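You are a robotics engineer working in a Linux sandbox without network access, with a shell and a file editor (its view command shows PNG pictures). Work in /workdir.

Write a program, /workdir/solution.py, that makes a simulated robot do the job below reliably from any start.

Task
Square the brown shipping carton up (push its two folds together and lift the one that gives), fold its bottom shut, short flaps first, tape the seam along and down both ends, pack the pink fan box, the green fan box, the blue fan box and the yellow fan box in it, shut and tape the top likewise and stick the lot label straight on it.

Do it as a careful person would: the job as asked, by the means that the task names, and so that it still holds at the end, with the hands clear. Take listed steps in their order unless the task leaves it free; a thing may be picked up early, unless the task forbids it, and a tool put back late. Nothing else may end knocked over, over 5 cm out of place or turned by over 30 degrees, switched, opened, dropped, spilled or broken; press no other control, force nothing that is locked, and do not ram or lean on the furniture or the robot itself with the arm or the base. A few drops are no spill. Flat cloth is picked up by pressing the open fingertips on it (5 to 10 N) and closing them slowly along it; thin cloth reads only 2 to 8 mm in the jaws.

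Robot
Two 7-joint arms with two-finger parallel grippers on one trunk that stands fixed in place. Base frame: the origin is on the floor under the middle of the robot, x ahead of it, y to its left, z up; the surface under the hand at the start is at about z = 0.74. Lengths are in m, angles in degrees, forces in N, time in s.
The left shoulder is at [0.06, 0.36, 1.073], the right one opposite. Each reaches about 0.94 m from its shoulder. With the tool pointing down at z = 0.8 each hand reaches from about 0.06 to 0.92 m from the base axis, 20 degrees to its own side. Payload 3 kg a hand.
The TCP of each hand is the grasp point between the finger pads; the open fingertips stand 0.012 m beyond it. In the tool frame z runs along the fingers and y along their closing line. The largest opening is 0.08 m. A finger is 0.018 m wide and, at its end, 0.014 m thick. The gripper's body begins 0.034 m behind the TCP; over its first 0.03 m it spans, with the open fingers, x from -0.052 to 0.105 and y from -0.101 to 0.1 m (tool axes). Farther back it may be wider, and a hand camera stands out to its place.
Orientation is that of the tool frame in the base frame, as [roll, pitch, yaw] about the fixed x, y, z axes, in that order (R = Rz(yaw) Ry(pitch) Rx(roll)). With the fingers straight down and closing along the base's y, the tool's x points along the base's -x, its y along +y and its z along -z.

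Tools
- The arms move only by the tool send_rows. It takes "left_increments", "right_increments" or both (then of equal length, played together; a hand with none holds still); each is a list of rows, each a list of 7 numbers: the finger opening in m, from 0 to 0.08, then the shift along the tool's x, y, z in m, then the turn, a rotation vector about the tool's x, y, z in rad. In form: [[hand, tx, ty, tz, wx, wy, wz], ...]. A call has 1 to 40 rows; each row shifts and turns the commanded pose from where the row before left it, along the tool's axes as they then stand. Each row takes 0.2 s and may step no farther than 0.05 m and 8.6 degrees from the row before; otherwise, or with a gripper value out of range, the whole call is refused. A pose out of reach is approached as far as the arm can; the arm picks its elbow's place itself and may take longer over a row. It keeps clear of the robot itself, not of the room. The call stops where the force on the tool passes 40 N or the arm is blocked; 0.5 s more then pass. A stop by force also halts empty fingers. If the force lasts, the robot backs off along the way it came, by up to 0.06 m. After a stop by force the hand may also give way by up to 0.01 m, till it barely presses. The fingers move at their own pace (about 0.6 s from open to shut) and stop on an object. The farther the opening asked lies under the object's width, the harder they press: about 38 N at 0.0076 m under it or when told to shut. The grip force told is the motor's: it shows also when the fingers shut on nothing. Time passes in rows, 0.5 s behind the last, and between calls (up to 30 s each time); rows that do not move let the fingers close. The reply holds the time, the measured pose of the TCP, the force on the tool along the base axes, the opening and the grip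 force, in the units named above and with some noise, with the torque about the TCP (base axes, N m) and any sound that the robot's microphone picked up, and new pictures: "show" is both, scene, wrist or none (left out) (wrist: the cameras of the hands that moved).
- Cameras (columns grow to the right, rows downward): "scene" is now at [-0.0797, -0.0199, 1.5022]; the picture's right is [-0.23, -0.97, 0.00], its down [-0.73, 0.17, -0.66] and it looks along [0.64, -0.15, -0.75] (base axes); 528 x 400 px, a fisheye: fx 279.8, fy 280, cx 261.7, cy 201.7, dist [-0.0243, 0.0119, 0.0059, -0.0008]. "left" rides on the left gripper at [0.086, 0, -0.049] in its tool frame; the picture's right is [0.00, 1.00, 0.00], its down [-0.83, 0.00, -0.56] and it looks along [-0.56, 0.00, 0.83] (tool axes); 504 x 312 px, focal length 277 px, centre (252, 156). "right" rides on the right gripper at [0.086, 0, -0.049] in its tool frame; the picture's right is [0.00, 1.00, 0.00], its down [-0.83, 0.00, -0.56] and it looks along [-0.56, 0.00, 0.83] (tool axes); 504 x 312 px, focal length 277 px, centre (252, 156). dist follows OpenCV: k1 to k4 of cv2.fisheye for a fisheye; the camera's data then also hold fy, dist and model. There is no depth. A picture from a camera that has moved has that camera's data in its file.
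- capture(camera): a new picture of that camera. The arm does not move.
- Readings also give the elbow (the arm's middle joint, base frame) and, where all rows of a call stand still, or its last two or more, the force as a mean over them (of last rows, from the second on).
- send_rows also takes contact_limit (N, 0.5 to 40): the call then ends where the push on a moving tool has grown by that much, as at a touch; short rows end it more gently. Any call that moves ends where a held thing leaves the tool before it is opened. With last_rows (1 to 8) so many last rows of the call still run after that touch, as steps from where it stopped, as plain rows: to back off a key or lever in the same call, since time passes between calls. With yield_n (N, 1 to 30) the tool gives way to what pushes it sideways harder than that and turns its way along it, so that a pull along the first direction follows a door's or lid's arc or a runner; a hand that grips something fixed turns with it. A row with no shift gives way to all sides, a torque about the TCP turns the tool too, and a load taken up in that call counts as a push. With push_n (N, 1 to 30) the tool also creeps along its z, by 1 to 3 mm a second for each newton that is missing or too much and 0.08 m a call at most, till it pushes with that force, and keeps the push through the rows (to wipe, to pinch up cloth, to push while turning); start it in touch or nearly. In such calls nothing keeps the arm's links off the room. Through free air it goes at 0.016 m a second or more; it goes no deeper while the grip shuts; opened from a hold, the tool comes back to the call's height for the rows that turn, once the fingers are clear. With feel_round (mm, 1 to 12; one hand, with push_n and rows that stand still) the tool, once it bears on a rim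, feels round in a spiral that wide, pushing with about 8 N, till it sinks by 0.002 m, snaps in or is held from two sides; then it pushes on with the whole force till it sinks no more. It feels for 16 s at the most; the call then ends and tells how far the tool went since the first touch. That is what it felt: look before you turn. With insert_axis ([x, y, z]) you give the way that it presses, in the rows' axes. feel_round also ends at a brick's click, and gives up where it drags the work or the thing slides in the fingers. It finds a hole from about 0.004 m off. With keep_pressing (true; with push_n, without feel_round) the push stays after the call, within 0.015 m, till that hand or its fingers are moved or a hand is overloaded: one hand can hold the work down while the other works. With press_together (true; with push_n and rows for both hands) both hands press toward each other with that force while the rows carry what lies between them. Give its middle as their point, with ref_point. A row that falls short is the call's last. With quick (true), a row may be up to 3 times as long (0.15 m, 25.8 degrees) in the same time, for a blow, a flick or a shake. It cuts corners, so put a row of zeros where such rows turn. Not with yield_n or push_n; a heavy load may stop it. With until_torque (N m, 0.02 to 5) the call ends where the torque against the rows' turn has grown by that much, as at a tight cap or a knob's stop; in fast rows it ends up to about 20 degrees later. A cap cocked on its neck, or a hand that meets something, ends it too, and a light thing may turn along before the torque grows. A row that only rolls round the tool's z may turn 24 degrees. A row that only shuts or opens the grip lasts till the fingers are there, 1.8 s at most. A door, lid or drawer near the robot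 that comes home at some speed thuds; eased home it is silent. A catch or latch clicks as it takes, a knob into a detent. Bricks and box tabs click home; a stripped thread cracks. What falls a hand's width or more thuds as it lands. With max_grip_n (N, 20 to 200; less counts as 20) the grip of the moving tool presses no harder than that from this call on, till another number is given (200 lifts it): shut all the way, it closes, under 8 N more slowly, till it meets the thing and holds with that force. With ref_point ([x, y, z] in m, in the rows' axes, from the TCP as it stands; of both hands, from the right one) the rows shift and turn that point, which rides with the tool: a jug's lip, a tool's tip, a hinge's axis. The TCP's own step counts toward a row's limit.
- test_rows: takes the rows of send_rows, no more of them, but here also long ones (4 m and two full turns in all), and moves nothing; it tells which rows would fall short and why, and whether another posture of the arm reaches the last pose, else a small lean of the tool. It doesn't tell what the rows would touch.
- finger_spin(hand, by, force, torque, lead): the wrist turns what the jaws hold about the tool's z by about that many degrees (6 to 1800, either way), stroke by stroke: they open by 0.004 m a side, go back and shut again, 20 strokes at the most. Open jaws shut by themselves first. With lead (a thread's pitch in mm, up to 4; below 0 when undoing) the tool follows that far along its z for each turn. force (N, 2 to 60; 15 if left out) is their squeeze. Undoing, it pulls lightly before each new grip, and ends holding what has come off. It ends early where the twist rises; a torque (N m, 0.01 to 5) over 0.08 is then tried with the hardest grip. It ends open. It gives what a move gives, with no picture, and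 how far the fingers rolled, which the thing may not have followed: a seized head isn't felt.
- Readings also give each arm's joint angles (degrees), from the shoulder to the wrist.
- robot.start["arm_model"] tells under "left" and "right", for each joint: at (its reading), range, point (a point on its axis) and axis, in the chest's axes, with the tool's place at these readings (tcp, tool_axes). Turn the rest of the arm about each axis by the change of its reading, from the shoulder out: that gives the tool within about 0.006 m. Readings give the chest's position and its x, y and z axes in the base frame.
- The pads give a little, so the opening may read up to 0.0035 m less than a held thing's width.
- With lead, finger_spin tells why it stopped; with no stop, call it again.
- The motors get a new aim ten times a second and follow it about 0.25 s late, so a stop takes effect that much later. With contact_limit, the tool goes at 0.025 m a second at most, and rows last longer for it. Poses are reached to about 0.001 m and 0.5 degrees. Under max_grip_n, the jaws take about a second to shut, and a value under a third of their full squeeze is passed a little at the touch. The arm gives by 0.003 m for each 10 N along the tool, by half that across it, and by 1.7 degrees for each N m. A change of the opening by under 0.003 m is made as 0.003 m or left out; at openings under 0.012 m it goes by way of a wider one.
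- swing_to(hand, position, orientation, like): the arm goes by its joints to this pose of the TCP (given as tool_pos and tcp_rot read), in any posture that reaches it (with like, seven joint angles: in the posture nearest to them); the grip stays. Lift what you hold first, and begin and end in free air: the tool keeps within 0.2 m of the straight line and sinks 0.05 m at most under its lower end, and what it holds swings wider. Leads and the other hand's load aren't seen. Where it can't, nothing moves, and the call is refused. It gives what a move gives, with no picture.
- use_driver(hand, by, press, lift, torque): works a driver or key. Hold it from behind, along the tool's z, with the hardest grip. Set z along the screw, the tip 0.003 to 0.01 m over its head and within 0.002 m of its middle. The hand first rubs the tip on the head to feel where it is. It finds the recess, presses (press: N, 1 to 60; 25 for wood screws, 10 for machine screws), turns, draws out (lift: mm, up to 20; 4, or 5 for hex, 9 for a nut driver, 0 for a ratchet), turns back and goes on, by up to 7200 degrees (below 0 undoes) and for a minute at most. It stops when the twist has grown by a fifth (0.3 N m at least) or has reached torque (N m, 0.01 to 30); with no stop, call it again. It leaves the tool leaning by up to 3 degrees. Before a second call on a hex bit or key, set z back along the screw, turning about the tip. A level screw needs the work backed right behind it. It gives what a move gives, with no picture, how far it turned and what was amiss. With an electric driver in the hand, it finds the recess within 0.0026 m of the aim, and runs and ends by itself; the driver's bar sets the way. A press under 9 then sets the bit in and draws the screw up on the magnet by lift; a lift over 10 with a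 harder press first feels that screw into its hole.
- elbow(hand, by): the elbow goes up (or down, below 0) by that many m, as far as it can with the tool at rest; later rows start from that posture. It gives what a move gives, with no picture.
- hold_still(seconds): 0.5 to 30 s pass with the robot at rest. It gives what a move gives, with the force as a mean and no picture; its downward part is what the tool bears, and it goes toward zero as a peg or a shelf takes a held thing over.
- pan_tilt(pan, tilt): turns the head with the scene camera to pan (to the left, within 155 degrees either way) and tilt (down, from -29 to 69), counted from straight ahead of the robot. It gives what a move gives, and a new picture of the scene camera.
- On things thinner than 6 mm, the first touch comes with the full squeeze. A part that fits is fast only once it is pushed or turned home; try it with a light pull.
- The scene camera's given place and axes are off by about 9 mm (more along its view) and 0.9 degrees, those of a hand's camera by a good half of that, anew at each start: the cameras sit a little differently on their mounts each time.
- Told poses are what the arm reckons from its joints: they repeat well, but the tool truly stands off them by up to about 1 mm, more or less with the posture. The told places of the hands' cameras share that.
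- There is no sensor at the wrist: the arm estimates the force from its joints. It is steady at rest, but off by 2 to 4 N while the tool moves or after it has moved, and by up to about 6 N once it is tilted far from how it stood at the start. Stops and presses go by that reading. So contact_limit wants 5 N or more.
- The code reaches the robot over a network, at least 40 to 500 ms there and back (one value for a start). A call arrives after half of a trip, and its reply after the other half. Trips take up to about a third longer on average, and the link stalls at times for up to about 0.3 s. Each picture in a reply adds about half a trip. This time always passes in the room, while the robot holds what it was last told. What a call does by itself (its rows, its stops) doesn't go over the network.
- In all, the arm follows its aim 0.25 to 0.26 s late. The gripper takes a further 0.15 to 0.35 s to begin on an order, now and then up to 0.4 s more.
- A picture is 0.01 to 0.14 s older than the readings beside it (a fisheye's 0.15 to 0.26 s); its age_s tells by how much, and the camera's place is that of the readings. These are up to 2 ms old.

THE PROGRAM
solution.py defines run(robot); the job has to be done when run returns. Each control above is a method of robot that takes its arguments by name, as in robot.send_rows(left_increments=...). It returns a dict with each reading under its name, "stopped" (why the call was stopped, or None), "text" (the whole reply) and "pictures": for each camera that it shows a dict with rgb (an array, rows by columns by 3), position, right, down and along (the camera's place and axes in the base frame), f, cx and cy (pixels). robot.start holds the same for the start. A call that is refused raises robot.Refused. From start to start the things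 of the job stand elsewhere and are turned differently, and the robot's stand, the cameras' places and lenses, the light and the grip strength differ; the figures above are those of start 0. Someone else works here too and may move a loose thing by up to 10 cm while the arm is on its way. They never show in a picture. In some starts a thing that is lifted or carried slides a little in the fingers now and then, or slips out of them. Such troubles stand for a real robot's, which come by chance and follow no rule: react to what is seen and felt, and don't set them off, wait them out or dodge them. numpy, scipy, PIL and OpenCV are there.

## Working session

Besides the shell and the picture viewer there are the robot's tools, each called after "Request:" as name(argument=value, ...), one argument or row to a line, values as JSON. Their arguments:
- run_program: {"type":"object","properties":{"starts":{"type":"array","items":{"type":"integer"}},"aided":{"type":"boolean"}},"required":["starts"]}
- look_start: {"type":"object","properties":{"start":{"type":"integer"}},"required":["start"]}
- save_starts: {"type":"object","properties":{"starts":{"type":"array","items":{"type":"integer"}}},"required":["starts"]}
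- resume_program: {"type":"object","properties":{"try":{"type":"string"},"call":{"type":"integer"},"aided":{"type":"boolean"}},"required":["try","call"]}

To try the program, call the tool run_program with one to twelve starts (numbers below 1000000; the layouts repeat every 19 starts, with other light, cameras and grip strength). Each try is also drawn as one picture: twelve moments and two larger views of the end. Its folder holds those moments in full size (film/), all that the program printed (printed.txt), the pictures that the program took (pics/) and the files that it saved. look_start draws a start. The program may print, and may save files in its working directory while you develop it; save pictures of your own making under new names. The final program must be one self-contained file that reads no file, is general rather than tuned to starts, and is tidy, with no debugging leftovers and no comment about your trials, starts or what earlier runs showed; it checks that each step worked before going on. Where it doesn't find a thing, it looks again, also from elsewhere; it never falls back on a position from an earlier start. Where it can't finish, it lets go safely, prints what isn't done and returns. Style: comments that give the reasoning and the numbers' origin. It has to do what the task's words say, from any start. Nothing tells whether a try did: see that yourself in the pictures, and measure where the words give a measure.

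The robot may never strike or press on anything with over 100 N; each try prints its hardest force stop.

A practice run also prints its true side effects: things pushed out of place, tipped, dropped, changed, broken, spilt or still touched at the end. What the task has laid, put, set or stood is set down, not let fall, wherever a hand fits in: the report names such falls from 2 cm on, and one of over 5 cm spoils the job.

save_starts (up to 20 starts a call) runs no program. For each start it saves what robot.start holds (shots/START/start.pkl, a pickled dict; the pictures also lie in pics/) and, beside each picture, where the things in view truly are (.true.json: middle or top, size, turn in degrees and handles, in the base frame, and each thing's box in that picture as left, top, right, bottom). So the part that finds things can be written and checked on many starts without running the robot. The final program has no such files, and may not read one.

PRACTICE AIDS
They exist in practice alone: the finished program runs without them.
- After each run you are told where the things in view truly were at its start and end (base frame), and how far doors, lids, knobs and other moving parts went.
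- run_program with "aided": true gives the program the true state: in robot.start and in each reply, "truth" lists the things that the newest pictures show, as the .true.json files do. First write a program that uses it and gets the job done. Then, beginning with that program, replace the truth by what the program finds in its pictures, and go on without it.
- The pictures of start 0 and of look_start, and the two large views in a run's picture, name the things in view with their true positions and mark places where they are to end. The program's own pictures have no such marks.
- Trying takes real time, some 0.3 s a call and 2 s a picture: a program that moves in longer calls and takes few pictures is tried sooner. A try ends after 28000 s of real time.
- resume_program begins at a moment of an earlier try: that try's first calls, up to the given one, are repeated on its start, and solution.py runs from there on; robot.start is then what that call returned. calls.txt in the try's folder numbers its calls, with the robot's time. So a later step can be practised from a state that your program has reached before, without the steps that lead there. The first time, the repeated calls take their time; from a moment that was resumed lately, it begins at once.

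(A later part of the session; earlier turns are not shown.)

```bash
cd /workdir && sed -n 481,960p src/g_job.py
```

```text
        self.fetch()
        poses = {hand: on_long_flap(SIDE[hand], self.carton, self.stance, angle, off=0.02) for hand, angle in zip(HANDS, angles)}
        self.fly(**{hand: pose.moved(Z * 0.16 + heading(self.carton[2]) * 0.12 * SIDE[hand]) for hand, pose in poses.items()})
        self.fly(right=poses["right"], over=poses["right"].position[2] + 0.16)
        self.rig.lift_elbow("right")
        return [poses["left"].moved(Z * 0.1), poses["left"]]

    def release_long_flaps(self):
        """After a while under the fingers the flaps stay at about 50 degrees, low enough for one hand to press both."""
        self.rig.wait(10)
        _, e, f = axes(self.carton)
        self.rig.move(**{hand: [self.rig.aim[hand].moved(Z * 0.1 - f * 0.03 * side + e * out * side) for out in (0, 0.12)]
                         for hand, side in SIDE.items()}, step=0.015)
        self.flaps = FOLDED
        self.measure()
        if min(self.flaps[::2]) < 60 or min(self.flaps[1::2]) < 40:
            raise Trouble("the flaps have not stayed folded")

    def fold_long_flaps(self):
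        self.rig.move(left=self.reach_long_flaps((0, 0)))
        keys = [(angle,) for angle in range(0, 61, 10)] + [(angle, 0.047) for angle in (66, 75, 84)]
        self.rig.move(**{hand: self.long_flap_path(side, *keys) for hand, side in SIDE.items()}, step=0.008)
        self.release_long_flaps()

    def fold_short_top_flaps(self):
        """The boxes leave no room to overbend the short flaps. So one finger of each hand holds its short flap down
        while the other draws the far long flap over both; that flap then keeps them down.
        """
        rig = self.rig

        def corners(*keys):
            return both(at_corner, *[(self.carton, *key) for key in keys])

        self.fetch()
        self.fly(**corners((-0.08, 0.2, 0.023, -25), (-0.03, 0.1, 0.023, -25), (-0.015, 0.05, 0.023, -25)))
        self.confirm()
        short = (0, 0.05), (0.02, 0.045), (0.024, 0.03), (0.024, 0.01), (0.024, -0.008)
        rig.move(**corners(*[(*pair, 0.023, -25) for pair in short]), step=0.005)
        rig.move(**corners(*[(0.024, -0.008, 0.023, -25 - 18 * min(1, 2 * share), 0.08 - 0.06 * share)
                             for share in np.linspace(0, 1, 16)[1:]]), loose=True)
        # The far finger, 0.034 from the near one's back, now stays put on its flap while the near one slips out.
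        height, across = 0.034 * sind(43) - 0.008, 0.034 * cosd(43) + 0.023
        rig.move(**corners(*[(0.024, height, across, -43 + 36 * min(1, 1.6 * share), 0.02 + 0.044 * share, True)
                             for share in np.linspace(0, 1, 13)[1:]]), loose=True)
        rig.move(**corners((0.024, 0.004, across - 0.003, -7, 0.064, True)), step=0.003, loose=True)
        rig.wait(6)
        away = (0.024, 0.03, 0.055), (0, 0.08, 0.06), (-0.05, 0.15, 0.05), (-0.08, 0.22, 0.05)
        rig.move(**corners(*[(*key, -7, 0.064, True) for key in away]), step=0.01, loose=True)
        self.flaps = (88, 0, 88, 49)
        self.measure()
        if min(self.flaps[::2]) < 60 or self.flaps[3] < 35:
            raise Trouble("the short flaps have not stayed down")

    def fold_long_top_flaps(self):
        """The right hand presses the far flap home and so holds the carton against the push on the near one."""
        rig, descent = self.rig, self.reach_long_flaps((0, 30))
        rig.move(right=self.long_flap_path(-1, (35,), (50,), (60,), (66, 0.05), (75, 0.05), (85, 0.05), (90, 0.05, -0.006)), step=0.008)
        rig.move(left=descent)
        keys = [(angle,) for angle in range(0, 61, 10)] + [(angle, 0.047) for angle in (66, 75, 86)]
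        rig.move(left=self.long_flap_path(1, *keys), step=0.008)
        self.release_long_flaps()

    # ------------------------------------------------------------ tape

    def sight_gun(self):
        """Brings the open fingers over the gun's handle, looking on the way down, and tells if the gun has stayed put."""
        rig = self.rig
        self.fly(right=pivoting(self.gun, NOMINAL_HOLD, 0).opened(0.05).raised(0.92))
        for z, look in ((0.92, self.refit), (0.815, self.still_there)):
            spot = self.gun
            pose = pivoting(spot, NOMINAL_HOLD, 0).opened(0.05)
            rig.move(right=[pose.raised(rig.aim["right"].position[2]), pose.raised(z)])
            gun = lying("gun", GUN + Z * GUN_Z, spot)
            seen = look(gun, "right", "scene")
            self.gun = (gun if seen else self.locate("the tape gun", find_gun)).spot
            if not seen or apart(self.gun, spot) > 0.012:
                return False
        return True

    def take_gun(self, way):
        """Grips the handle loosely, lets the gun swing nose down in the jaws along a way, grips it hard and tells if it has it."""
        rig, first = self.rig, way[0].opened(0.05)
        with contextlib.suppress(Touched, Dropped):
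            rig.move(right=[first.moved(-0.04 * first.R[:, 2]), first], step=0.005, contact_limit=10)
            if 0.016 < rig.grip("right", 0, 20) < 0.028:  # the handle is 0.022 wide
                self.gun_out, self.hold, self.put_back = True, NOMINAL_HOLD, self.withdraw_gun
                rig.move(right=way[1:], step=0.012)
                if rig.grip("right", 0) > 0.016:
                    rig.move(right=rig.aim["right"].moved(Z * 0.05), step=0.015)
                    return True
        self.put_back = None
        rig.grip("right", 0.05)
        return False

    def pick_gun(self):
        """Takes the gun from its place. It fails once the gun has slipped out."""
        self.park("right")
        for _ in range(5):
            if not self.sight_gun():
                continue
            if not self.gun_out and apart(self.gun, self.gun_home) > 0.04:  # someone has given it a new place
                self.gun_home = self.gun
            if self.take_gun([pivoting(self.gun, NOMINAL_HOLD, pitch) for pitch in np.linspace(0, NOMINAL_HOLD[0], 16)]):
                return
            if self.gun_out:
                raise Dropped("the tape gun has slipped out")
        raise Trouble("the tape gun could not be picked up")

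    def shove_gun(self, gun):
        rig, (pose, shift) = self.rig, plan_shove(gun, self.table, self.blocks_around())
        self.fly(right=pose.moved(Z * 0.06))
        with contextlib.suppress(Touched):
            rig.move(right=pose, step=0.005, contact_limit=10)
            rig.move(right=pose.moved(shift), step=0.004, contact_limit=30)
        rig.move(right=rig.aim["right"].moved(-0.015 * unit(shift)), step=0.005)

    def topple_gun(self, gun):
        rig, (pose, shift) = self.rig, plan_toppling(gun, self.table, self.blocks_around())
        self.fly(right=pose.moved(Z * 0.03))
        with contextlib.suppress(Touched):
            rig.move(right=pose.moved(Z * -0.015), step=0.005, contact_limit=8)
        rig.move(right=rig.aim["right"].moved(shift), step=0.006, push_n=8)
        rig.aim["right"] = rig.pose("right").opened(0)

    def make_way(self, gun):
        spot, tilt = plan_making_way(gun, self.carton, self.stance, self.table, self.fixed_blocks())
        passed = [rims(made_up(self.stance, self.carton + (spot - self.carton) * share).quads()) for share in (0.5, 1)]
        self.clear_away(*passed, *carrying_uses(spot, self.stance, tilt))
        self.carry_carton(spot, tilt)

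    def free_gun(self, gun):
        """For a gun whose handle cannot be gripped as it lies: the first remedy that there is room for."""
        for remedy in (self.topple_gun, self.make_way) if on_edge(gun) else (self.make_way, self.shove_gun):
            with contextlib.suppress(NoRoom):
                return remedy(gun)
        raise Trouble("there is no room for the fingers at the tape gun")

    def recover_gun(self):
        """Gets a gun that has slipped out back to about its place, and the right way up."""
        def look(views):
            return without_tape(list(self.outlooks(views)), self.carton, LEVELS[self.stance][2])

        for _ in range(8):
            pictures = look(VIEWS)
            part = find_gun_part(pictures, self.table)
            pictures += look({"left": (part, (70, -10, -90))} if part[1] > self.carton[1] else {"right": (part, (-70, 10, 90))})
            gun = find_fallen_gun(pictures, find_gun_part(pictures, self.table))
            self.gun = np.append(gun.position[:2], bearing(gun.R[:, 0]))
            if gun.R[2, 2] > cosd(15) and apart(self.gun, self.gun_home) < 0.08:
                return
            try:
                way = plan_righting(gun, self.table, self.blocks_around())
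            except NoRoom:
                self.free_gun(gun)
                continue
            self.fly(right=way[0].opened(0.05).moved(-0.08 * way[0].R[:, 2]))
            if self.take_gun(way):
                if (gun.carrying(ROLLER) - axes(self.carton)[0]) @ heading(self.carton[2]) > -HALF_LENGTH - 0.06:
                    self.rise("right", to=GUN_CLEAR_Z)
                self.measure_hold()  # a gun that lay upside down does not swing all the way round
                self.return_gun()
            if not self.gun_out:
                return
        raise Trouble("the tape gun could not be brought back")

    def measure_hold(self):
        """The gun may have slid in the jaws, so the left camera sees how it sits."""
        rig, (left, right) = self.rig, showing(self.work).values()
        self.carry("right", right, over=GUN_CLEAR_Z)
        self.fly(left=[watching(1, self.carton), within_reach("left", left)])
        gun, pictures = carried("gun", GUN, rig.pose("right"), gun_holding, self.hold, (6, 0.006, 0.004)), [rig.picture("left")]
        rig.move(left=watching(1, self.carton))
        search(gun, pictures, [(self.hold[0] + turn, *self.hold[1:]) for turn in range(-20, 41, 5)], (3, 0.006, 0))
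        fit([gun], pictures, (0.008, 0.005, 0.003))
        if not found(gun, 0.3):  # the tape and the roller are left out of its shape, and hide part of it from here
            raise Trouble("the tape gun does not sit in the hand as it should")
        self.hold = gun.values

    def return_gun(self):
        """Stands the gun on its nose at its place, lets it swing down flat in the loose jaws and sees how it lies."""
        rig, hold = self.rig, self.hold
        upright = pivoting(self.gun_home, hold, hold[0])
        self.carry("right", upright.moved(Z * 0.035), over=GUN_CLEAR_Z)
        with contextlib.suppress(Touched):  # a gun that has drooped meets the table sooner
            rig.move(right=upright.moved(Z * 0.002), step=0.004, contact_limit=10)
        rig.grip("right", 0, 20)
        sooner = max(0, rig.aim["right"].position[2] - upright.position[2] - 0.002)
        way = [pivoting(self.gun_home, hold, hold[0] * share).moved(Z * sooner * share) for share in np.linspace(1, 0, 16)[1:]]
        with contextlib.suppress(Trouble):  # a gun that jams is let go as it stands, and then found lying
            rig.move(right=way, step=0.012, loose=True)
        rig.grip("right", 0.05)
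        self.put_back = None
        self.rise("right", to=0.92)
        gun = lying("gun", GUN + Z * GUN_Z, self.gun_home)
        self.gun_out = not (self.refit(gun, "right", "scene") and apart(gun.spot, self.gun_home) < 0.03)
        self.gun = gun.spot
        self.rise("right")

    def withdraw_gun(self):
        """From anywhere: the gun goes home high up once the left hand is out of the way."""
        if self.rig.opening("right") > 0.016:
            self.rig.grip("right", 0)
            self.rise("right", to=GUN_CLEAR_Z)
            if self.rig.aim["left"].position[2] < 1.05:
                with contextlib.suppress(Trouble):
                    self.release_carton(0.08)  # flaps without tape spring up by 0.06
            self.return_gun()

    def follow_carton(self, *cameras):
        """The empty carton sways or slides under the hands, and the tape takes only within 0.012 of the seam."""
        carton = lying("card", SHUT_CARTON + Z * LEVELS[self.stance][2], self.carton)
        pictures = [self.rig.picture(name) for name in cameras]
        search(carton, pictures, [carton.values], (0.008, 0.008, 4))
        fit([carton], pictures, (0.01, 0.005, 0.003))
        if not found(carton, 0.35) or apart(carton.spot, self.carton) > 0.045:  # the gun hides much of it
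            raise Trouble("the carton is not where it was")
        self.carton = carton.spot

    def hold_carton(self, along):
        """The left hand presses the long flaps down with about 19 N.

        It first swings into a posture whose wrist bulges away from the gun. A swing sags, so that is done beside the carton,
        and far enough from the shoulder: an upper arm that passes through the upright winds its joints up.
        """
        holder = partial(holding, self.carton, self.stance, along)
        beside = holding(shifted(self.carton, 0, 0.13), self.stance, min(along, -0.04), 47, 0.025)
        self.fly(left=[beside, holder(47, 0.025)], over=TABLE, wrist=-175)
        self.rig.move(left=[*map(holder, (47, 54, 62, 70, 80, 90)), holder(90, -0.012)], step=0.004, turn=2)
        if self.rig.pose("left").position[2] > holder(90, 0.004).position[2]:
            raise Trouble("the long flaps do not lie flat")

    def release_carton(self, height=0.02):
        """Straight towards the robot at first, which keeps the hand's camera 0.02 from the gun."""
        lifted = self.rig.aim["left"].raised(LEVELS[self.stance][2] + 0.015 + height)
        self.rig.move(left=[lifted, lifted.moved(Z * 0.005 - axes(self.carton)[2] * 0.13)], step=0.02)
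        self.glide(left=standing_by(self.carton, self.stance), step=0.02)

    def start_strip(self, turn):
        """While the left hand holds the flaps and the carton, the roller climbs an end and comes down on the seam.

        The climb works the handle out of the jaws by up to 0.015, so the roller is lowered till tape is heard coming off.
        """
        rig, hold = self.rig, self.hold
        self.follow_carton(*HANDS)
        spot = shifted(self.carton, 0, 0, turn)
        rig.move(right=[rolling(spot, self.stance, hold, *key) for key in ((0.18, 0, -78), (0.17, -0.05, -83))], step=0.008)
        rig.move(right=up_the_end(spot, self.stance, hold, rig.readings["right_finger_force"]), step=0.003, turn=2)
        for slide in np.arange(0.017, -0.008, -0.003):
            self.hold = hold - np.array([0, slide, 0])
            rig.move(right=rolling(spot, self.stance, self.hold, 0.11, ON_SEAM, STEEP, 4), step=0.004)
            if "rip" in rig.readings["heard"]:
                return self.release_carton()
        self.hold = hold
        raise Trouble("the tape does not stick")

    def tape_from_left(self):
        """Up the left end and along the seam; lifting the gun then tears the tape on its blade."""
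        rig = self.rig
        rig.move(right=gun_approach(self.carton, self.stance, self.hold), step=0.03)
        rig.lift_elbow("right")
        self.hold_carton(-0.075)
        self.start_strip(0)
        self.follow_carton("right")
        gun, way = partial(rolling, self.carton, self.stance, self.hold), np.linspace((0.105, STEEP), (-0.115, -55), 10)
        rig.move(right=[gun(along, ON_SEAM, pitch, 5.8) for along, pitch in way], step=0.008)
        rig.move(right=gun(-0.17, 0.08, -55), step=0.008)
        self.flaps = SHUT

    def tape_from_right(self):
        """Up the right end and lapped over the first strip."""
        rig, turning = self.rig, gun_turning(self.work, self.hold)
        beside = rolling(shifted(self.carton, 0, 0, 180), self.stance, self.hold, 0.18, 0, -80)
        rig.move(right=turning, step=0.02)
        self.hold_carton(0.06)
        rig.move(right=beside, step=0.02)
        rig.lift_elbow("right")
        self.start_strip(180)
        gun = partial(rolling, shifted(self.carton, 0, 0, 180), self.stance, self.hold)
        rig.move(right=[gun(0.105, ON_SEAM, STEEP, 5.8), gun(0.08, ON_SEAM, STEEP, 5.8), gun(0.085, 0.1, STEEP)], step=0.008)
        rig.move(right=[gun(0.19, 0.06, -80), *turning[::-1]], step=0.02)

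    def tape(self):
        """Tapes till nothing is bare. The tape should run 0.06 down the ends; if after five goes it does not, 0.04 will do."""
        for leg in (0.06,) * 5 + (0.04,) * 3:
            if self.gun_out:
                self.recover_gun()
                self.measure()
            bare = bare_parts(self.carton, LEVELS[self.stance][2], leg, self.pictures)
            if not bare and not self.gun_out:
                return
            self.fetch()
            self.pick_gun()
            self.measure_hold()
            for strip, needed in ((self.tape_from_left, bare - {"right end"}), (self.tape_from_right, "right end" in bare)):
                if not needed:
                    continue
                if self.hold[1] < -0.139 or not 75 < self.hold[0] < 95:  # the handle, which ends at -0.152, has worked loose
                    break
                self.confirm()
                self.fly(left=standing_by(self.carton, self.stance))
                strip()
                self.measure_hold()
            self.return_gun()
            self.measure()
        raise Trouble("the tape does not stick")

    # ------------------------------------------------------------ packing

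    def packed(self):
        """The colours that the left hand sees inside the carton, from above it."""
        self.fly(left=inside(self.carton, 1.02, 0, opening=0.08))
        picture = self.rig.picture("left")
        floor = grid(self.carton, np.arange(-0.115, 0.116, 0.005), np.arange(-0.08, 0.081, 0.005), 0.785)
        # A box's top covers 230 of these points; print and shadows take up to half of them.
        return [colour for colour in BOX_COLOURS if picture.sample(picture.mask(colour) * picture.clear, floor).sum() > 40]

    def pack(self, colour):
        """The first two boxes go to the ends, the others between them."""
        for _ in range(7):
            if self.offered == colour and colour in self.packed():  # it may have got there in spite of trouble
                self.boxes.pop(colour, None)
                return self.measure()
            self.fetch()
            self.locate_boxes()
            try:
                grip = self.pick_box(colour, lambda spot: plan_grip(spot, PACKING_GRIPS, self.blocks_around(colour)))
                self.offered = colour
                self.lay_in(colour, grip, *PLACES[-len(self.boxes)])
            except NoRoom:
                self.move_box(colour, rims(self.carton_shape().quads()))
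            except Dropped:
                self.put_back = None
        raise Trouble(f"the {colour} fan box could not be packed")

    def lay_in(self, colour, grip, side, along, pushed_to):
        rig = self.rig

        def at(z, along, roll=0, opening=0.0, across=0.027):
            return inside(self.carton, z, side * along, across, side * roll, opening)

        self.carry_box(at(0.99, 0))
        box = carried(colour, FAN_BOX, rig.pose("left"), box_holding, (grip[1], grip[3], 0), (0.01, 0.005, 8))
        fit([box], [rig.picture("left")])
        # Box and hand share the 0.17 between the long walls only if it is held 0.009 to 0.045 beyond its middle.
        if found(box) and not (0.011 < box.values[0] < 0.043 and abs(box.values[2]) < 12):
            return self.put_back()
        # The hand's body is nearly as long as the carton, so it gets off the middle only by leaning.
        rig.move(left=[at(z, 0.014, 13) for z in (0.88, 0.84)], step=0.012)
        for along in (along, along - 0.006):  # a finger that lands on a packed box tries again nearer to the middle
            with contextlib.suppress(Touched):
                rig.move(left=[at(0.825, along, 13), at(0.783, along, 13)], step=0.005, contact_limit=10)
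            if rig.pose("left").position[2] < 0.798:
                break
        rig.move(left=rig.pose("left").opened(0))  # this takes the wrist off a flap that it may have come to rest on
        rig.grip("left", 0.058)
        self.put_back = None
        rig.move(left=[at(0.815, along - 0.005, 13, 0.058), at(0.83, 0, 0, 0.058)], step=0.008)
        if pushed_to:  # the fingers go down shut beside the box and push it by opening
            opening = min(0.08, 2 * pushed_to)
            first, last = along - 0.039, pushed_to - 0.014 - opening / 2
            rig.grip("left", 0)
            with contextlib.suppress(Touched):
                rig.move(left=[at(0.82, first), at(0.777, first, across=0.024)], step=0.005, contact_limit=10)
                shares = *np.linspace(0.1, 1, 10), 1, 1
                rig.move(left=[at(0.777, first + (last - first) * share, 0, opening * share, 0.024) for share in shares], loose=True)
            rig.move(left=at(0.8, last - 0.006, 0, opening - 0.01), step=0.01, loose=True)
        rig.move(left=at(1.0, 0, 0, None), step=0.03)

    # ------------------------------------------------------------ the label

    def sight_label(self):
        """Looks at the label from where the left hand is, and tells if it lies where it was thought to."""
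        spot, label = self.label, lying("white", LABEL, self.label)
        seen = self.refit(label, "left", "scene")
        self.label = aligned((label if seen else self.locate("the label", find_label)).spot, spot)
        return seen and apart(self.label, spot) < 0.012

    def peel_label(self):
        """Sets the carton aside if need be, pinches the label's loose end and peels it off the feeder."""
        rig = self.rig
        for _ in range(6):
            self.park("right")
            self.fly(left=within_reach("left", gaze(np.append(self.label[:2], LABEL_Z), self.label[2], 0.34, 15)))
            if not self.sight_label():
                continue
            self.label_across, goal, tilt = plan_labelling(self.carton, self.label, self.table, self.fixed_blocks())
            if apart(goal, self.carton) > 0.015:
                self.carry_carton(goal, tilt)
                continue
            before = peeling(self.label, -0.035, 0.04)
            self.fly(left=[before.moved(Z * 0.12), before.moved(Z * 0.03)])
            if self.sight_label():
                break
        else:
            raise Trouble("the label does not stay in its place")
        rig.move(left=[peeling(self.label, pulled, 0.04) for pulled in (-0.035, 0)], step=0.005, contact_limit=16)
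        rig.grip("left", 0)
        rig.move(left=[within_reach("left", peeling(self.label, pulled)) for pulled in (0.02, 0.06, 0.115)], step=0.004)
        self.label_on = "hand"
        rig.move(left=within_reach("left", rig.aim["left"].moved(Z * 0.06 - heading(self.label[2]) * 0.03)), step=0.01)

    def place_for_label(self):
        return shifted(self.carton, 0, self.label_across)

    def lay_label(self):
        """The left hand lays the hanging end on and pays the label out; the right one holds that end down."""
        rig, lay, dab = self.rig, partial(laying, self.place_for_label()), partial(dabbing, self.place_for_label())
        self.park("left")
        left_behind = lying("white", LABEL, self.label)
        fit([left_behind], [rig.picture("scene")])
        if found(left_behind):
            self.label_on = "feeder"
            raise Trouble("the label has stayed on the feeder")
        self.fly(left=lay(0, 0.181), right=dab(-0.1, 0.1))
        self.confirm()
        rig.move(left=lay(0, 0.096), step=0.02)
        # The fingertips stay 0.099, the label's free length, from where its end has come down.
        way = (-0.0105, 0.0874), (-0.001, 0.076), (0.007, 0.0655), (0.0145, 0.055), (0.021, 0.045), (0.026, 0.032), (0.031, 0.028)
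        rig.move(left=[lay(*key) for key in way], step=0.004)
        rig.move(right=[dab(-0.08, 0.04), dab(-0.052, 0.012)], step=0.02)
        rig.move(right=[dab(-0.052, -0.003), dab(-0.052, 0.005), dab(-0.03, 0.005), dab(-0.03, -0.003)], step=0.002)
        rig.grip("left", 0.014)
        self.label_on = "carton"
        rig.move(left=[lay(0.055, 0.028, 0.014), lay(0.09, 0.03, 0.014)], step=0.003)
        rig.move(left=lay(0.2, 0.15, 0.014))

    def stick_label(self):
        rig = self.rig
        if self.label_on == "feeder":
            self.peel_label()
        dab = partial(dabbing, self.place_for_label(), lean=10)  # more upright, so that the hand's camera clears the carton
        if self.label_on == "hand":
            self.lay_label()
        else:
            self.fly(right=dab(-0.03, 0.03))
        for along in (-0.01, 0.01, 0.03, 0.045):
            rig.move(right=[rig.aim["right"].moved(Z * 0.012), dab(along, 0.009)], step=0.008)
            rig.move(right=dab(along, -0.003), step=0.002)
        self.measure()
        label = lying("white", LABEL + Z * (LEVELS[UPRIGHT][2] - LABEL_Z), self.place_for_label())
        fit([label], self.pictures)
        if not found(label) or abs(label.spot[2] - self.carton[2]) > 5:
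            raise Trouble("the label does not lie straight on the carton")

    def attempt(self, step):
        """Does a step; after trouble the hands let go, the carton is looked at anew and the step is begun again."""
        for tries_left in (3, 2, 1, 0):
            try:
                if tries_left < 3 and self.carton is not None:
                    self.measure()
                return step()
            except Trouble as trouble:
                self.let_go()
                if not tries_left:
                    raise
                print(f"Trying again because {trouble}.")

    def steps(self):
        return [("look at the table", self.survey), ("square the carton up", self.square_up),
                ("stand it bottom up", partial(self.turn, TURNS[0])), ("fold the short bottom flaps", self.fold_short_flaps),
                ("fold the long bottom flaps", self.fold_long_flaps), ("tape the bottom", self.tape),
                ("lay it on its side", partial(self.turn, TURNS[1])), ("stand it upright", partial(self.turn, TURNS[2])),
                *[(f"pack the {colour} fan box", partial(self.pack, colour)) for colour in BOX_COLOURS],
                ("fold the short top flaps", self.fold_short_top_flaps), ("fold the long top flaps", self.fold_long_top_flaps),
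                ("tape the top", self.tape), ("stick the label on", self.stick_label),
                ("clear the hands", partial(self.park, *HANDS))]


def run(robot):
    job = Job(robot)
    steps = job.steps()
    for i, (_, step) in enumerate(steps):
        try:
            job.attempt(step)
        except Trouble as trouble:
            print(f"Stopped because {trouble}. Not done: " + "; ".join(name for name, _ in steps[i:]) + ".")
            return
```

```bash
cd /workdir && cat src/f_plan.py
```

```text
# ---------------------------------------------------------------- planning where to work
# A `block` (spot, low corner, high corner) is something to keep clear of. A trial gives a score: 1 or more is at ease,
# 0 or less is impossible.

ROOM, MARGIN = 0.012, 8  # distance from things and from a joint's limit that count as at ease
STRAY = 0.025  # a carton that is farther than this from the work spot is carried back


def feeder_blocks(label):
    return [(label, (-0.028, -0.062, TABLE), (0.087, 0.062, LABEL_Z)), (label, (*-LABEL_HALF, 0.808), (*LABEL_HALF, LABEL_Z))]


def leaflet_blocks(leaflet):
    return [(leaflet, (0.026 * i, -0.21, TABLE), (0.2, 0.21, TABLE + 0.053 * (i + 1))) for i in range(5)]


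def gun_blocks(gun):
    return [(gun, (-0.153, -0.028, TABLE), (0, -0.004, 0.785)), (gun, (-0.02, -0.045, TABLE), (0.092, 0.066, 0.798)),
            (gun, (0.06, -0.064, TABLE), (0.156, 0.02, 0.798))]


def table_block(table):
    return table, (0, -TABLE_WIDTH, 0.7), (1, 0, TABLE - 0.002)


def box_block(box):
    return box, (*-BOX_HALF[:2], TABLE), (*BOX_HALF[:2], TABLE + 2 * BOX_HALF[2])


def carton_block(spot, stance, top=None):
    if stance is None:
        return spot, (-FLAT_HALF_LENGTH, -FLAT_HALF_WIDTH, TABLE), (FLAT_HALF_LENGTH, FLAT_HALF_WIDTH, TABLE + 0.013)
    half_width = HALF_WALL + FLAP if stance.on_wall else HALF_WIDTH
    top = top or stance.height + (HALF_WIDTH if stance.on_wall else HALF_WALL + FLAP)
    return spot, (-HALF_LENGTH, -half_width, TABLE), (HALF_LENGTH, half_width, top)


def gap(spheres, blocks):
    least = 1.0
    for spot, low, high in blocks:
        local = (spheres[:, :3] - [spot[0], spot[1], 0]) @ rot(Z, spot[2])
        beyond = np.maximum(low - local, local - high)
        least = min(least, (np.linalg.norm(np.maximum(beyond, 0), axis=1) + np.minimum(beyond.max(1), 0) - spheres[:, 3]).min())
    return least


def rims(quads):
    """Points along the edges of quads, as spheres without size."""
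    points = quads[:, :, None] + (np.roll(quads, -1, 1) - quads)[:, :, None] * np.arange(8)[:, None] / 8
    return np.pad(points.reshape(-1, 3), ((0, 0), (0, 1)))


def filled(use):
    """The spheres that a use of space fills, and the ease of reaching it. A use is (hand, pose) or spheres."""
    if isinstance(use, np.ndarray):
        return use, 1
    hand, pose = use
    joints, margin = posture(hand, pose.position, pose.R)
    spheres = hand_spheres(pose.position, pose.R, 0.08 if pose.opening is None else pose.opening)
    # With the hand's back nearer than 0.29 to the shoulder's axis, the elbow folds to its limit on the way down.
    ease = min(margin / MARGIN, (math.dist(pose.carrying(-TOOL_LENGTH * Z)[:2], SHOULDER[hand][:2]) - 0.28) / 0.02)
    return spheres if joints is None else np.concatenate([spheres, arm_spheres(hand, joints)]), ease


def trials(uses, blocks, room=ROOM):
    for use in uses:
        spheres, ease = filled(use)
        yield min(ease, gap(spheres, blocks) / room)


class NoRoom(Trouble):
    """No candidate passes its trials."""


def best_of(candidates, tried, what, least=0.0):
    """The first candidate that is at ease in all its trials, or else the one whose worst trial is best."""
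    best, best_score = None, least
    for candidate in candidates:
        score = 1
        for trial in tried(candidate):
            score = min(score, trial)
            if score <= best_score:
                break
        else:
            best, best_score = candidate, score
            if score == 1:
                break
    if best is None:
        raise NoRoom(f"there is no room for {what}")
    return best


def depth_on(table, point):
    """How far a point lies inside the table's front and left edges."""
    ahead, left, _ = (np.append(point[:2], 0) - axes(table)[0]) @ rot(Z, table[2])
    return min(ahead, -left)


def turn_uses(turn, start, goal, tilt):
    first, last = turn_grips(turn, start, goal)
    for hand, side in SIDE.items():
        for half in (0.118, 0.145):
            yield hand, at_end(side, last, goal[2], 0, half, tilt)
            yield hand, at_end(side, first, start[2], -90, half)
        yield hand, at_end(side, np.append(last[:2], CLEAR_Z), goal[2], 0, 0.19)
        yield hand, at_end(side, np.append(first[:2], CLEAR_Z), start[2], -90, 0.19)
    for stance, spot in ((turn.before, start), (turn.after, goal)):
        yield rims(made_up(stance, spot).quads())


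def work_uses(work):
    """The outermost poses of all that is done at the work spot, but for the label."""
    strayed = work + STRAY * heading(bearing(work - SHOULDER["left"]))  # packing takes the left arm's whole length
    for side, spot in ((-1, strayed), (-1, work), (1, work)):
        yield "left", inside(spot, 0.783, side * 0.027, roll=side * 13, opening=0.066)
        yield "left", inside(spot, 0.88, side * 0.014, roll=side * 13, opening=0.066)
    yield "left", inside(work, 1.0, 0)
    for turn, following in zip(TURNS[::-1], TURNS[-2::-1]):
        yield from turn_uses(turn, landing(following, work), landing(turn, work), turn.tilt)
    for hand, side in SIDE.items():
        yield hand, at_corner(side, work, 0.024, -0.008, 0.023, -43, 0.02)
        yield hand, at_corner(side, work, 0.024, 0.004, 0.045, -7, 0.064, True)
        yield hand, at_corner(side, work, -0.015, 0.05, 0.023, -25)
        yield hand, on_short_flap(side, work, -0.02, 0.17)
        for stance in LEVELS:
            yield hand, on_long_flap(side, work, stance, 0, off=0.02).moved(Z * 0.1)
            yield hand, on_long_flap(side, work, stance, 84, 0.047)
    yield from showing(work).items()
    for stance in LEVELS:
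        for pose in (holding(work, stance, -0.075, 90), holding(work, stance, 0.06, 90), standing_by(work, stance)):
            yield "left", pose
        for pose in gun_approach(work, stance, NOMINAL_HOLD) + gun_turning(work, NOMINAL_HOLD):
            yield "right", pose
        yield "right", rolling(work, stance, NOMINAL_HOLD, -0.114, ON_SEAM, -55)
        for turn in (0, 180):
            for pose in up_the_end(shifted(work, 0, 0, turn), stance, NOMINAL_HOLD, 30)[1::4]:
                yield "right", pose


def nose_use(work):
    """The gun's nose and roll where the top strips begin."""
    middle, e, _ = axes(work, LEVELS[UPRIGHT][2] - CLIMB[0][0])
    return np.array([(*(middle + side * e * out + Z * up), radius) for side in (1, -1)
                     for out, up, radius in ((0.17, 0.02, 0.04), (0.22, 0.1, 0.056))])


def flat_rims(spot):
    return rims(place(FLAT_CARTON[[5, 17]], spot))


def squaring_uses(spot, work):
    yield flat_rims(spot)
    for (hand, side), key in itertools.product(SIDE.items(), ((RAISED, 0.002), (0, -0.008))):
        yield hand, raising(side, spot, *key)
    yield "right", leaning_over(spot, 135)
    tube = shifted(spot, lower_wall(RAISED))
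    yield from turn_uses(TURNS[0], tube, work, TURNS[0].tilt)
    yield rims(made_up(TUBE, shifted(tube, 0.075), skew=-45).quads())


def spots_near(spot, table, depths, lefts, headings, per_degree):
    """Spots at some depths on the table, the nearest to a wished one first."""
    spots = [np.array([table[0] + depth - (y - table[1]) * math.tan(math.radians(table[2])), y, angle])
             for depth in depths for y in lefts for angle in headings]
    return sorted(spots, key=lambda other: np.linalg.norm((other - spot) * [1, 1, per_degree]))


def plan_work(table, label, blocks):
    """Where the carton is folded, packed and taped.

    Turned a little to the right, both arms reach round it best; but the gun, 0.2 from its middle, should be well over the table.
    """
    def tried(work):
        yield (depth_on(table, work) - 0.089) / 0.02
        yield gap(nose_use(work), feeder_blocks(label)) / ROOM
        yield from trials(work_uses(work), blocks)

    spots = spots_near((0.52, -0.2, 70), table, np.arange(0.11, 0.22, 0.02), np.arange(-0.26, -0.03, 0.02), range(65, 91, 5), 0.005)
    # Left of -0.15, the left upper arm would pass through the upright while its hand holds the flaps.
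    spots.sort(key=lambda work: (work[1] > -0.15, max(0, math.ceil((0.1 - depth_on(table, shifted(work, -0.2))) / 0.02))))
    return best_of(spots, tried, "the work")


def drag_uses(start, goal, offset):
    return [use for share in (0, 1, 0.5) for use in dragging(start, goal, share, TABLE, offset).items()]


def plan_press(start, goal, table, blocks):
    """The offset nearest to the flat carton's middle at which both hands reach it all the way."""
    def tried(offset):
        uses = drag_uses(start, goal, offset)
        for _, pose in uses[:2]:
            yield ([FLAT_HALF_LENGTH, FLAT_HALF_WIDTH] - abs((pose.position - axes(start)[0]) @ rot(Z, start[2]))[:2]).min() / 0.035
        yield min(depth_on(table, pose.position) for _, pose in uses) / 0.03
        yield from trials(uses, blocks)

    offsets = itertools.product(np.arange(-5, 6) * 0.025, np.arange(-4, 5) * 0.025)
    return best_of(sorted(offsets, key=np.linalg.norm), tried, "the hands on the flat carton")


def plan_drag(start, goal, table, blocks):
    """The spots through which the flat carton is dragged: straight, or by way of one where it has room to turn."""
    leeway = min(ROOM, gap(flat_rims(start), blocks) - 0.002)

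    def tried(way):
        for a, b in zip(way, way[1:]):
            for share in np.linspace(0.1, 1, 10):
                yield (gap(flat_rims(a + (b - a) * share), blocks) - leeway) / 0.002 + 1
                yield min(depth_on(table, pose.position) for pose in dragging(a, b, share, TABLE).values()) / 0.03

    turning = [shifted((*start[:2], 0), x, y, start[2]) for x in np.arange(-0.16, 0.1, 0.02) for y in np.arange(-0.1, 0.11, 0.02)]
    turning.sort(key=lambda via: np.linalg.norm((via - start)[:2]) + np.linalg.norm((via - goal)[:2]))
    return best_of([[start, goal]] + [[start, via, goal] for via in turning], tried, "dragging the carton")


def plan_squaring(flat, work, table, blocks):
    """The spot nearest to the flat carton at which it can be squared up and then taken between the hands."""
    def tried(spot):
        yield (depth_on(table, spot) - 0.08) / 0.02
        yield from trials(squaring_uses(spot, work), blocks)

    spots = spots_near(flat, table, np.arange(0.1, 0.26, 0.02), np.arange(-0.36, 0, 0.02), range(65, 101, 5), 0.002)
    spots.sort(key=lambda spot: spot[2] > 90)  # a drag falls short, so it aims well inside what will do
    return best_of([flat, *spots] if 65 <= flat[2] <= 100 else spots, tried, "squaring the carton")


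def carrying_uses(spot, stance, tilt):
    for (hand, side), (lift, half) in itertools.product(SIDE.items(), ((0, 0.145), (0, CLASPED), (0.1, 0.16))):
        yield hand, at_end(side, axes(spot, stance.height + CARRY_UP + lift)[0], spot[2], 0, half, tilt)


def carrying_trials(start, goal, stance, tilt, blocks):
    for share in (1, 0, 0.5, 0.25, 0.75):
        spot = start + (goal - start) * share
        yield gap(rims(made_up(stance, spot).quads()), blocks) / ROOM if share else 1
        yield from trials(carrying_uses(spot, stance, tilt), blocks)


def plan_labelling(carton, label, table, blocks):
    """The flap for the label, the nearest spot at which the shut carton lets the hand come at the feeder, and the tilt to carry it with."""
    def tried(candidate):
        across, spot, tilt = candidate
        lay, dab = partial(laying, shifted(spot, 0, across)), partial(dabbing, shifted(spot, 0, across))
        yield (depth_on(table, spot) - 0.085) / 0.02
        yield from trials([("left", peeling(label, pulled, 0.04)) for pulled in (-0.035, 0)], [carton_block(spot, UPRIGHT, 0.845)], 0.04)
        yield from trials([("left", lay(-0.011, 0.181)), ("left", lay(-0.011, 0.087)), ("left", lay(0.09, 0.03)), ("left", lay(0.2, 0.15)),
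                           ("right", dab(-0.052, 0)), ("right", dab(0.056, 0, 10))], blocks)
        if spot is not carton:
            yield from carrying_trials(carton, spot, UPRIGHT, tilt, blocks)

    spots = spots_near(carton, table, np.arange(0.105, 0.24, 0.02), np.arange(-0.44, 0.2, 0.02), [carton[2], carton[2] - 15], 0.005)
    return best_of(itertools.product(LABEL_ACROSS, [carton, *spots], (25, 35, 45)), tried, "labelling the carton")


def grip_trials(box, grip, blocks):
    pose = on_box(box, grip)
    yield from trials([("left", pose), ("left", pose.raised(0.92))], blocks + [box_block(box)], 0.008)
    yield gap(rims(place(FAN_BOX, box) + Z * 0.05), blocks) / 0.002  # it may lie under the label


def plan_grip(box, grips, blocks):
    return best_of(grips, lambda grip: grip_trials(box, grip, blocks), "the fingers at a fan box", least=0.45)


def plan_slide(box, table, blocks):
    """For a box that the fingers cannot get round: a fingertip's pose on it, and a shift that brings it into the open."""
    leeway = min(0.004, gap(rims(place(FAN_BOX, box)), blocks) - 0.002)

    def tried(shift):
        for share in (1, 0.25, 0.5, 0.75):
            yield (gap(rims(place(FAN_BOX, box + shift * share)), blocks) - leeway) / 0.002 + 1
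        yield min(depth_on(table, corner) for corner in place(FAN_BOX[4], box + shift)) / 0.02
        yield max(min(grip_trials(box + shift, grip, blocks)) for grip in OTHER_GRIPS[:8])

    shifts = [heading(angle) * way for way in (0.03, 0.05, 0.07, 0.1, 0.14, 0.18) for angle in range(0, 360, 20)]
    shift = best_of(shifts, tried, "sliding a fan box")
    poses = [tip_at(axes(shifted(box, along), 0.775)[0], down(yaw, lean), 0.0, EDGE * np.sign(lean))
             for lean, along in ((0, 0), (15, 0), (30, 0), (40, 0.04), (40, -0.04)) for yaw in range(0, 360, 30)]
    return best_of(poses, lambda pose: trials([("left", pose), ("left", pose.moved(shift))], blocks, 0.008), "a finger on a fan box"), shift


def plan_box_place(box, grip, taken, table, blocks):
    """A place for a box that is clear of the spheres `taken` and where it can be picked up for packing."""
    def tried(spot):
        yield min(depth_on(table, corner) for corner in place(FAN_BOX[4], spot)) / 0.02
        yield gap(taken, [box_block(spot)]) / 0.03
        yield gap(rims(place(FAN_BOX, spot)), blocks) / 0.045
        yield from grip_trials(spot, grip, blocks)
        yield from grip_trials(spot, PACKING_GRIPS[grip[0] // 180], blocks)

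    spots = [np.array([x, y, angle + grip[0]]) for x in np.arange(0.36, 0.82, 0.03) for y in np.arange(-0.1, 0.5, 0.03)
             for angle in (0, 90, -90, 180)]
    # Someone may move it on, so it should not lie at the end of the arm's reach.
    spots.sort(key=lambda spot: np.linalg.norm((spot - box)[:2]) + 0.0005 * abs(wrap(spot[2] - box[2]))
               + 2 * max(0, math.dist(spot[:2], SHOULDER["left"][:2]) - 0.7))
    return best_of(spots, tried, "a box")


def righting_uses(way):
    first = way[0].opened(0.05)
    return [("right", pose) for pose in (first, first.moved(-0.08 * first.R[:, 2]), *way[3::3])]


def rightings(gun):
    """The ways to stand a fallen gun on its nose, the most upright grip first."""
    return sorted((righting(gun, pitch) for pitch in range(0, 171, 10)), key=lambda way: way[0].R[2, 2])


def righting_trials(way, table, blocks):
    yield -way[0].R[2, 2] / cosd(45)
    yield from trials(righting_uses(way), [*blocks, table_block(table)], 0.008)


def plan_righting(gun, table, blocks):
    return best_of(rightings(gun), partial(righting_trials, table=table, blocks=blocks), "the fingers at the tape gun", least=0.8)


def on_edge(gun):
    return abs(gun.R[2, 2]) < 0.5


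def gap_to_gun(spheres, gun):
    """For a gun that lies any way up."""
    return gap(np.column_stack([(spheres[:, :3] - gun.position) @ gun.R + Z * GUN_Z, spheres[:, 3]]), gun_blocks((0, 0, 0)))


def plan_making_way(gun, carton, stance, table, blocks):
    """Where to carry the carton to get at a gun that has fallen beside it, and the hands' tilt that clears the gun."""
    uses = [rims(gun.carrying(GUN)) + [0, 0, 0, 0.08]] if on_edge(gun) else righting_uses(plan_righting(gun, table, blocks))

    if min(trials(uses, [carton_block(carton, stance)], 0.025)) >= 1:
        raise NoRoom("the carton is not in the way")

    def tried_tilt(tilt):
        return [min(ease, gap_to_gun(spheres, gun) / 0.01) for spheres, ease in map(filled, carrying_uses(carton, stance, tilt))]

    def tried(spot):
        yield (depth_on(table, spot) - 0.089) / 0.02
        yield from trials(uses, [carton_block(spot, stance)], 0.025)
        yield from carrying_trials(carton, spot, stance, tilt, blocks)

    tilt = best_of((25, 35, 45), tried_tilt, "the hands at the carton", least=0.3)
    spots = spots_near(carton, table, np.arange(0.11, 0.2, 0.02), carton[1] + np.arange(0.04, 0.28, 0.02), [carton[2]], 0)
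    return best_of(spots, tried, "the carton", least=0.3), tilt


def plan_toppling(gun, table, blocks):
    """For a gun that stands on edge: the shut fingers' pose on top of its roll, and their way that lays it over."""
    top = gun.carrying(ROLL) + Z * 0.054

    def tried(candidate):
        pose, shift = candidate
        yield depth_on(table, top + shift) / 0.05
        # With the fingers down, the arm reaches the table up to 0.81 from its shoulder.
        yield (0.81 - math.dist((gun.carrying(gun_holding(NOMINAL_HOLD).position) + shift)[:2], SHOULDER["right"][:2])) / 0.05
        yield gap(rims(gun.carrying(GUN) + shift), blocks) / ROOM
        yield from trials([("right", pose.moved(way)) for way in (0, Z * 0.1, shift + pose.R[:, 2] * 0.04)], blocks, 0.008)

    # Towards its side plate, it lands the right way up.
    ways = itertools.product(bearing(gun.R[:, 2]) + np.array([180, 0]), (0, 15, -15, 30, -30), (0, 180, 90, -90))
    return best_of([(tip_at(top, down(angle + yaw, lean), 0.0), heading(angle) * 0.08) for angle, lean, yaw in ways],
                   tried, "the fingers at the tape gun")


def plan_shove(gun, table, blocks):
    """For a fallen gun that cannot be gripped: the open fingers' pose beside its roll, and their way that pushes it free."""
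    roll, body = gun.carrying(ROLL), rims(gun.carrying(GUN))
    leeway = min(0.004, gap(body, blocks) - 0.004)
    tip = np.append(roll[:2], TABLE + 0.018)

    def beside(angle, yaw, lean):
        poses = [tip_at(tip - heading(angle) * out, down(angle + yaw, lean), 0.035) for out in np.arange(0.04, 0.22, 0.01)]
        return next((pose for pose in poses if min(gap_to_gun(hand_spheres(*pose.moved(Z * up)), gun) for up in (0, 0.04)) > 0.01), poses[-1])

    def tried(candidate):
        pose, shift, travel = candidate
        yield depth_on(table, roll + shift) / 0.1
        for share in (1, 0.25, 0.5, 0.75):
            yield (gap(body + np.append(shift * share, 0), blocks) - leeway) / 0.004 + 1
        yield from trials([("right", pose.moved(way)) for way in (0, Z * 0.1, travel)], blocks, 0.008)
        yield max(min(righting_trials(way, table, blocks)) for way in rightings(gun.moved(shift))[:5])

    starts = [(beside(angle, *hand), heading(angle)) for hand in itertools.product((0, 180), (0, 25, -25)) for angle in range(0, 360, 20)]
    # The fingers come down up to 0.04 short of the gun.
    candidates = [(pose, ahead * way, ahead * (way + 0.04)) for way in (0.07, 0.11, 0.15) for pose, ahead in starts]
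    return best_of(candidates, tried, "the fingers at the tape gun")[::2]
```

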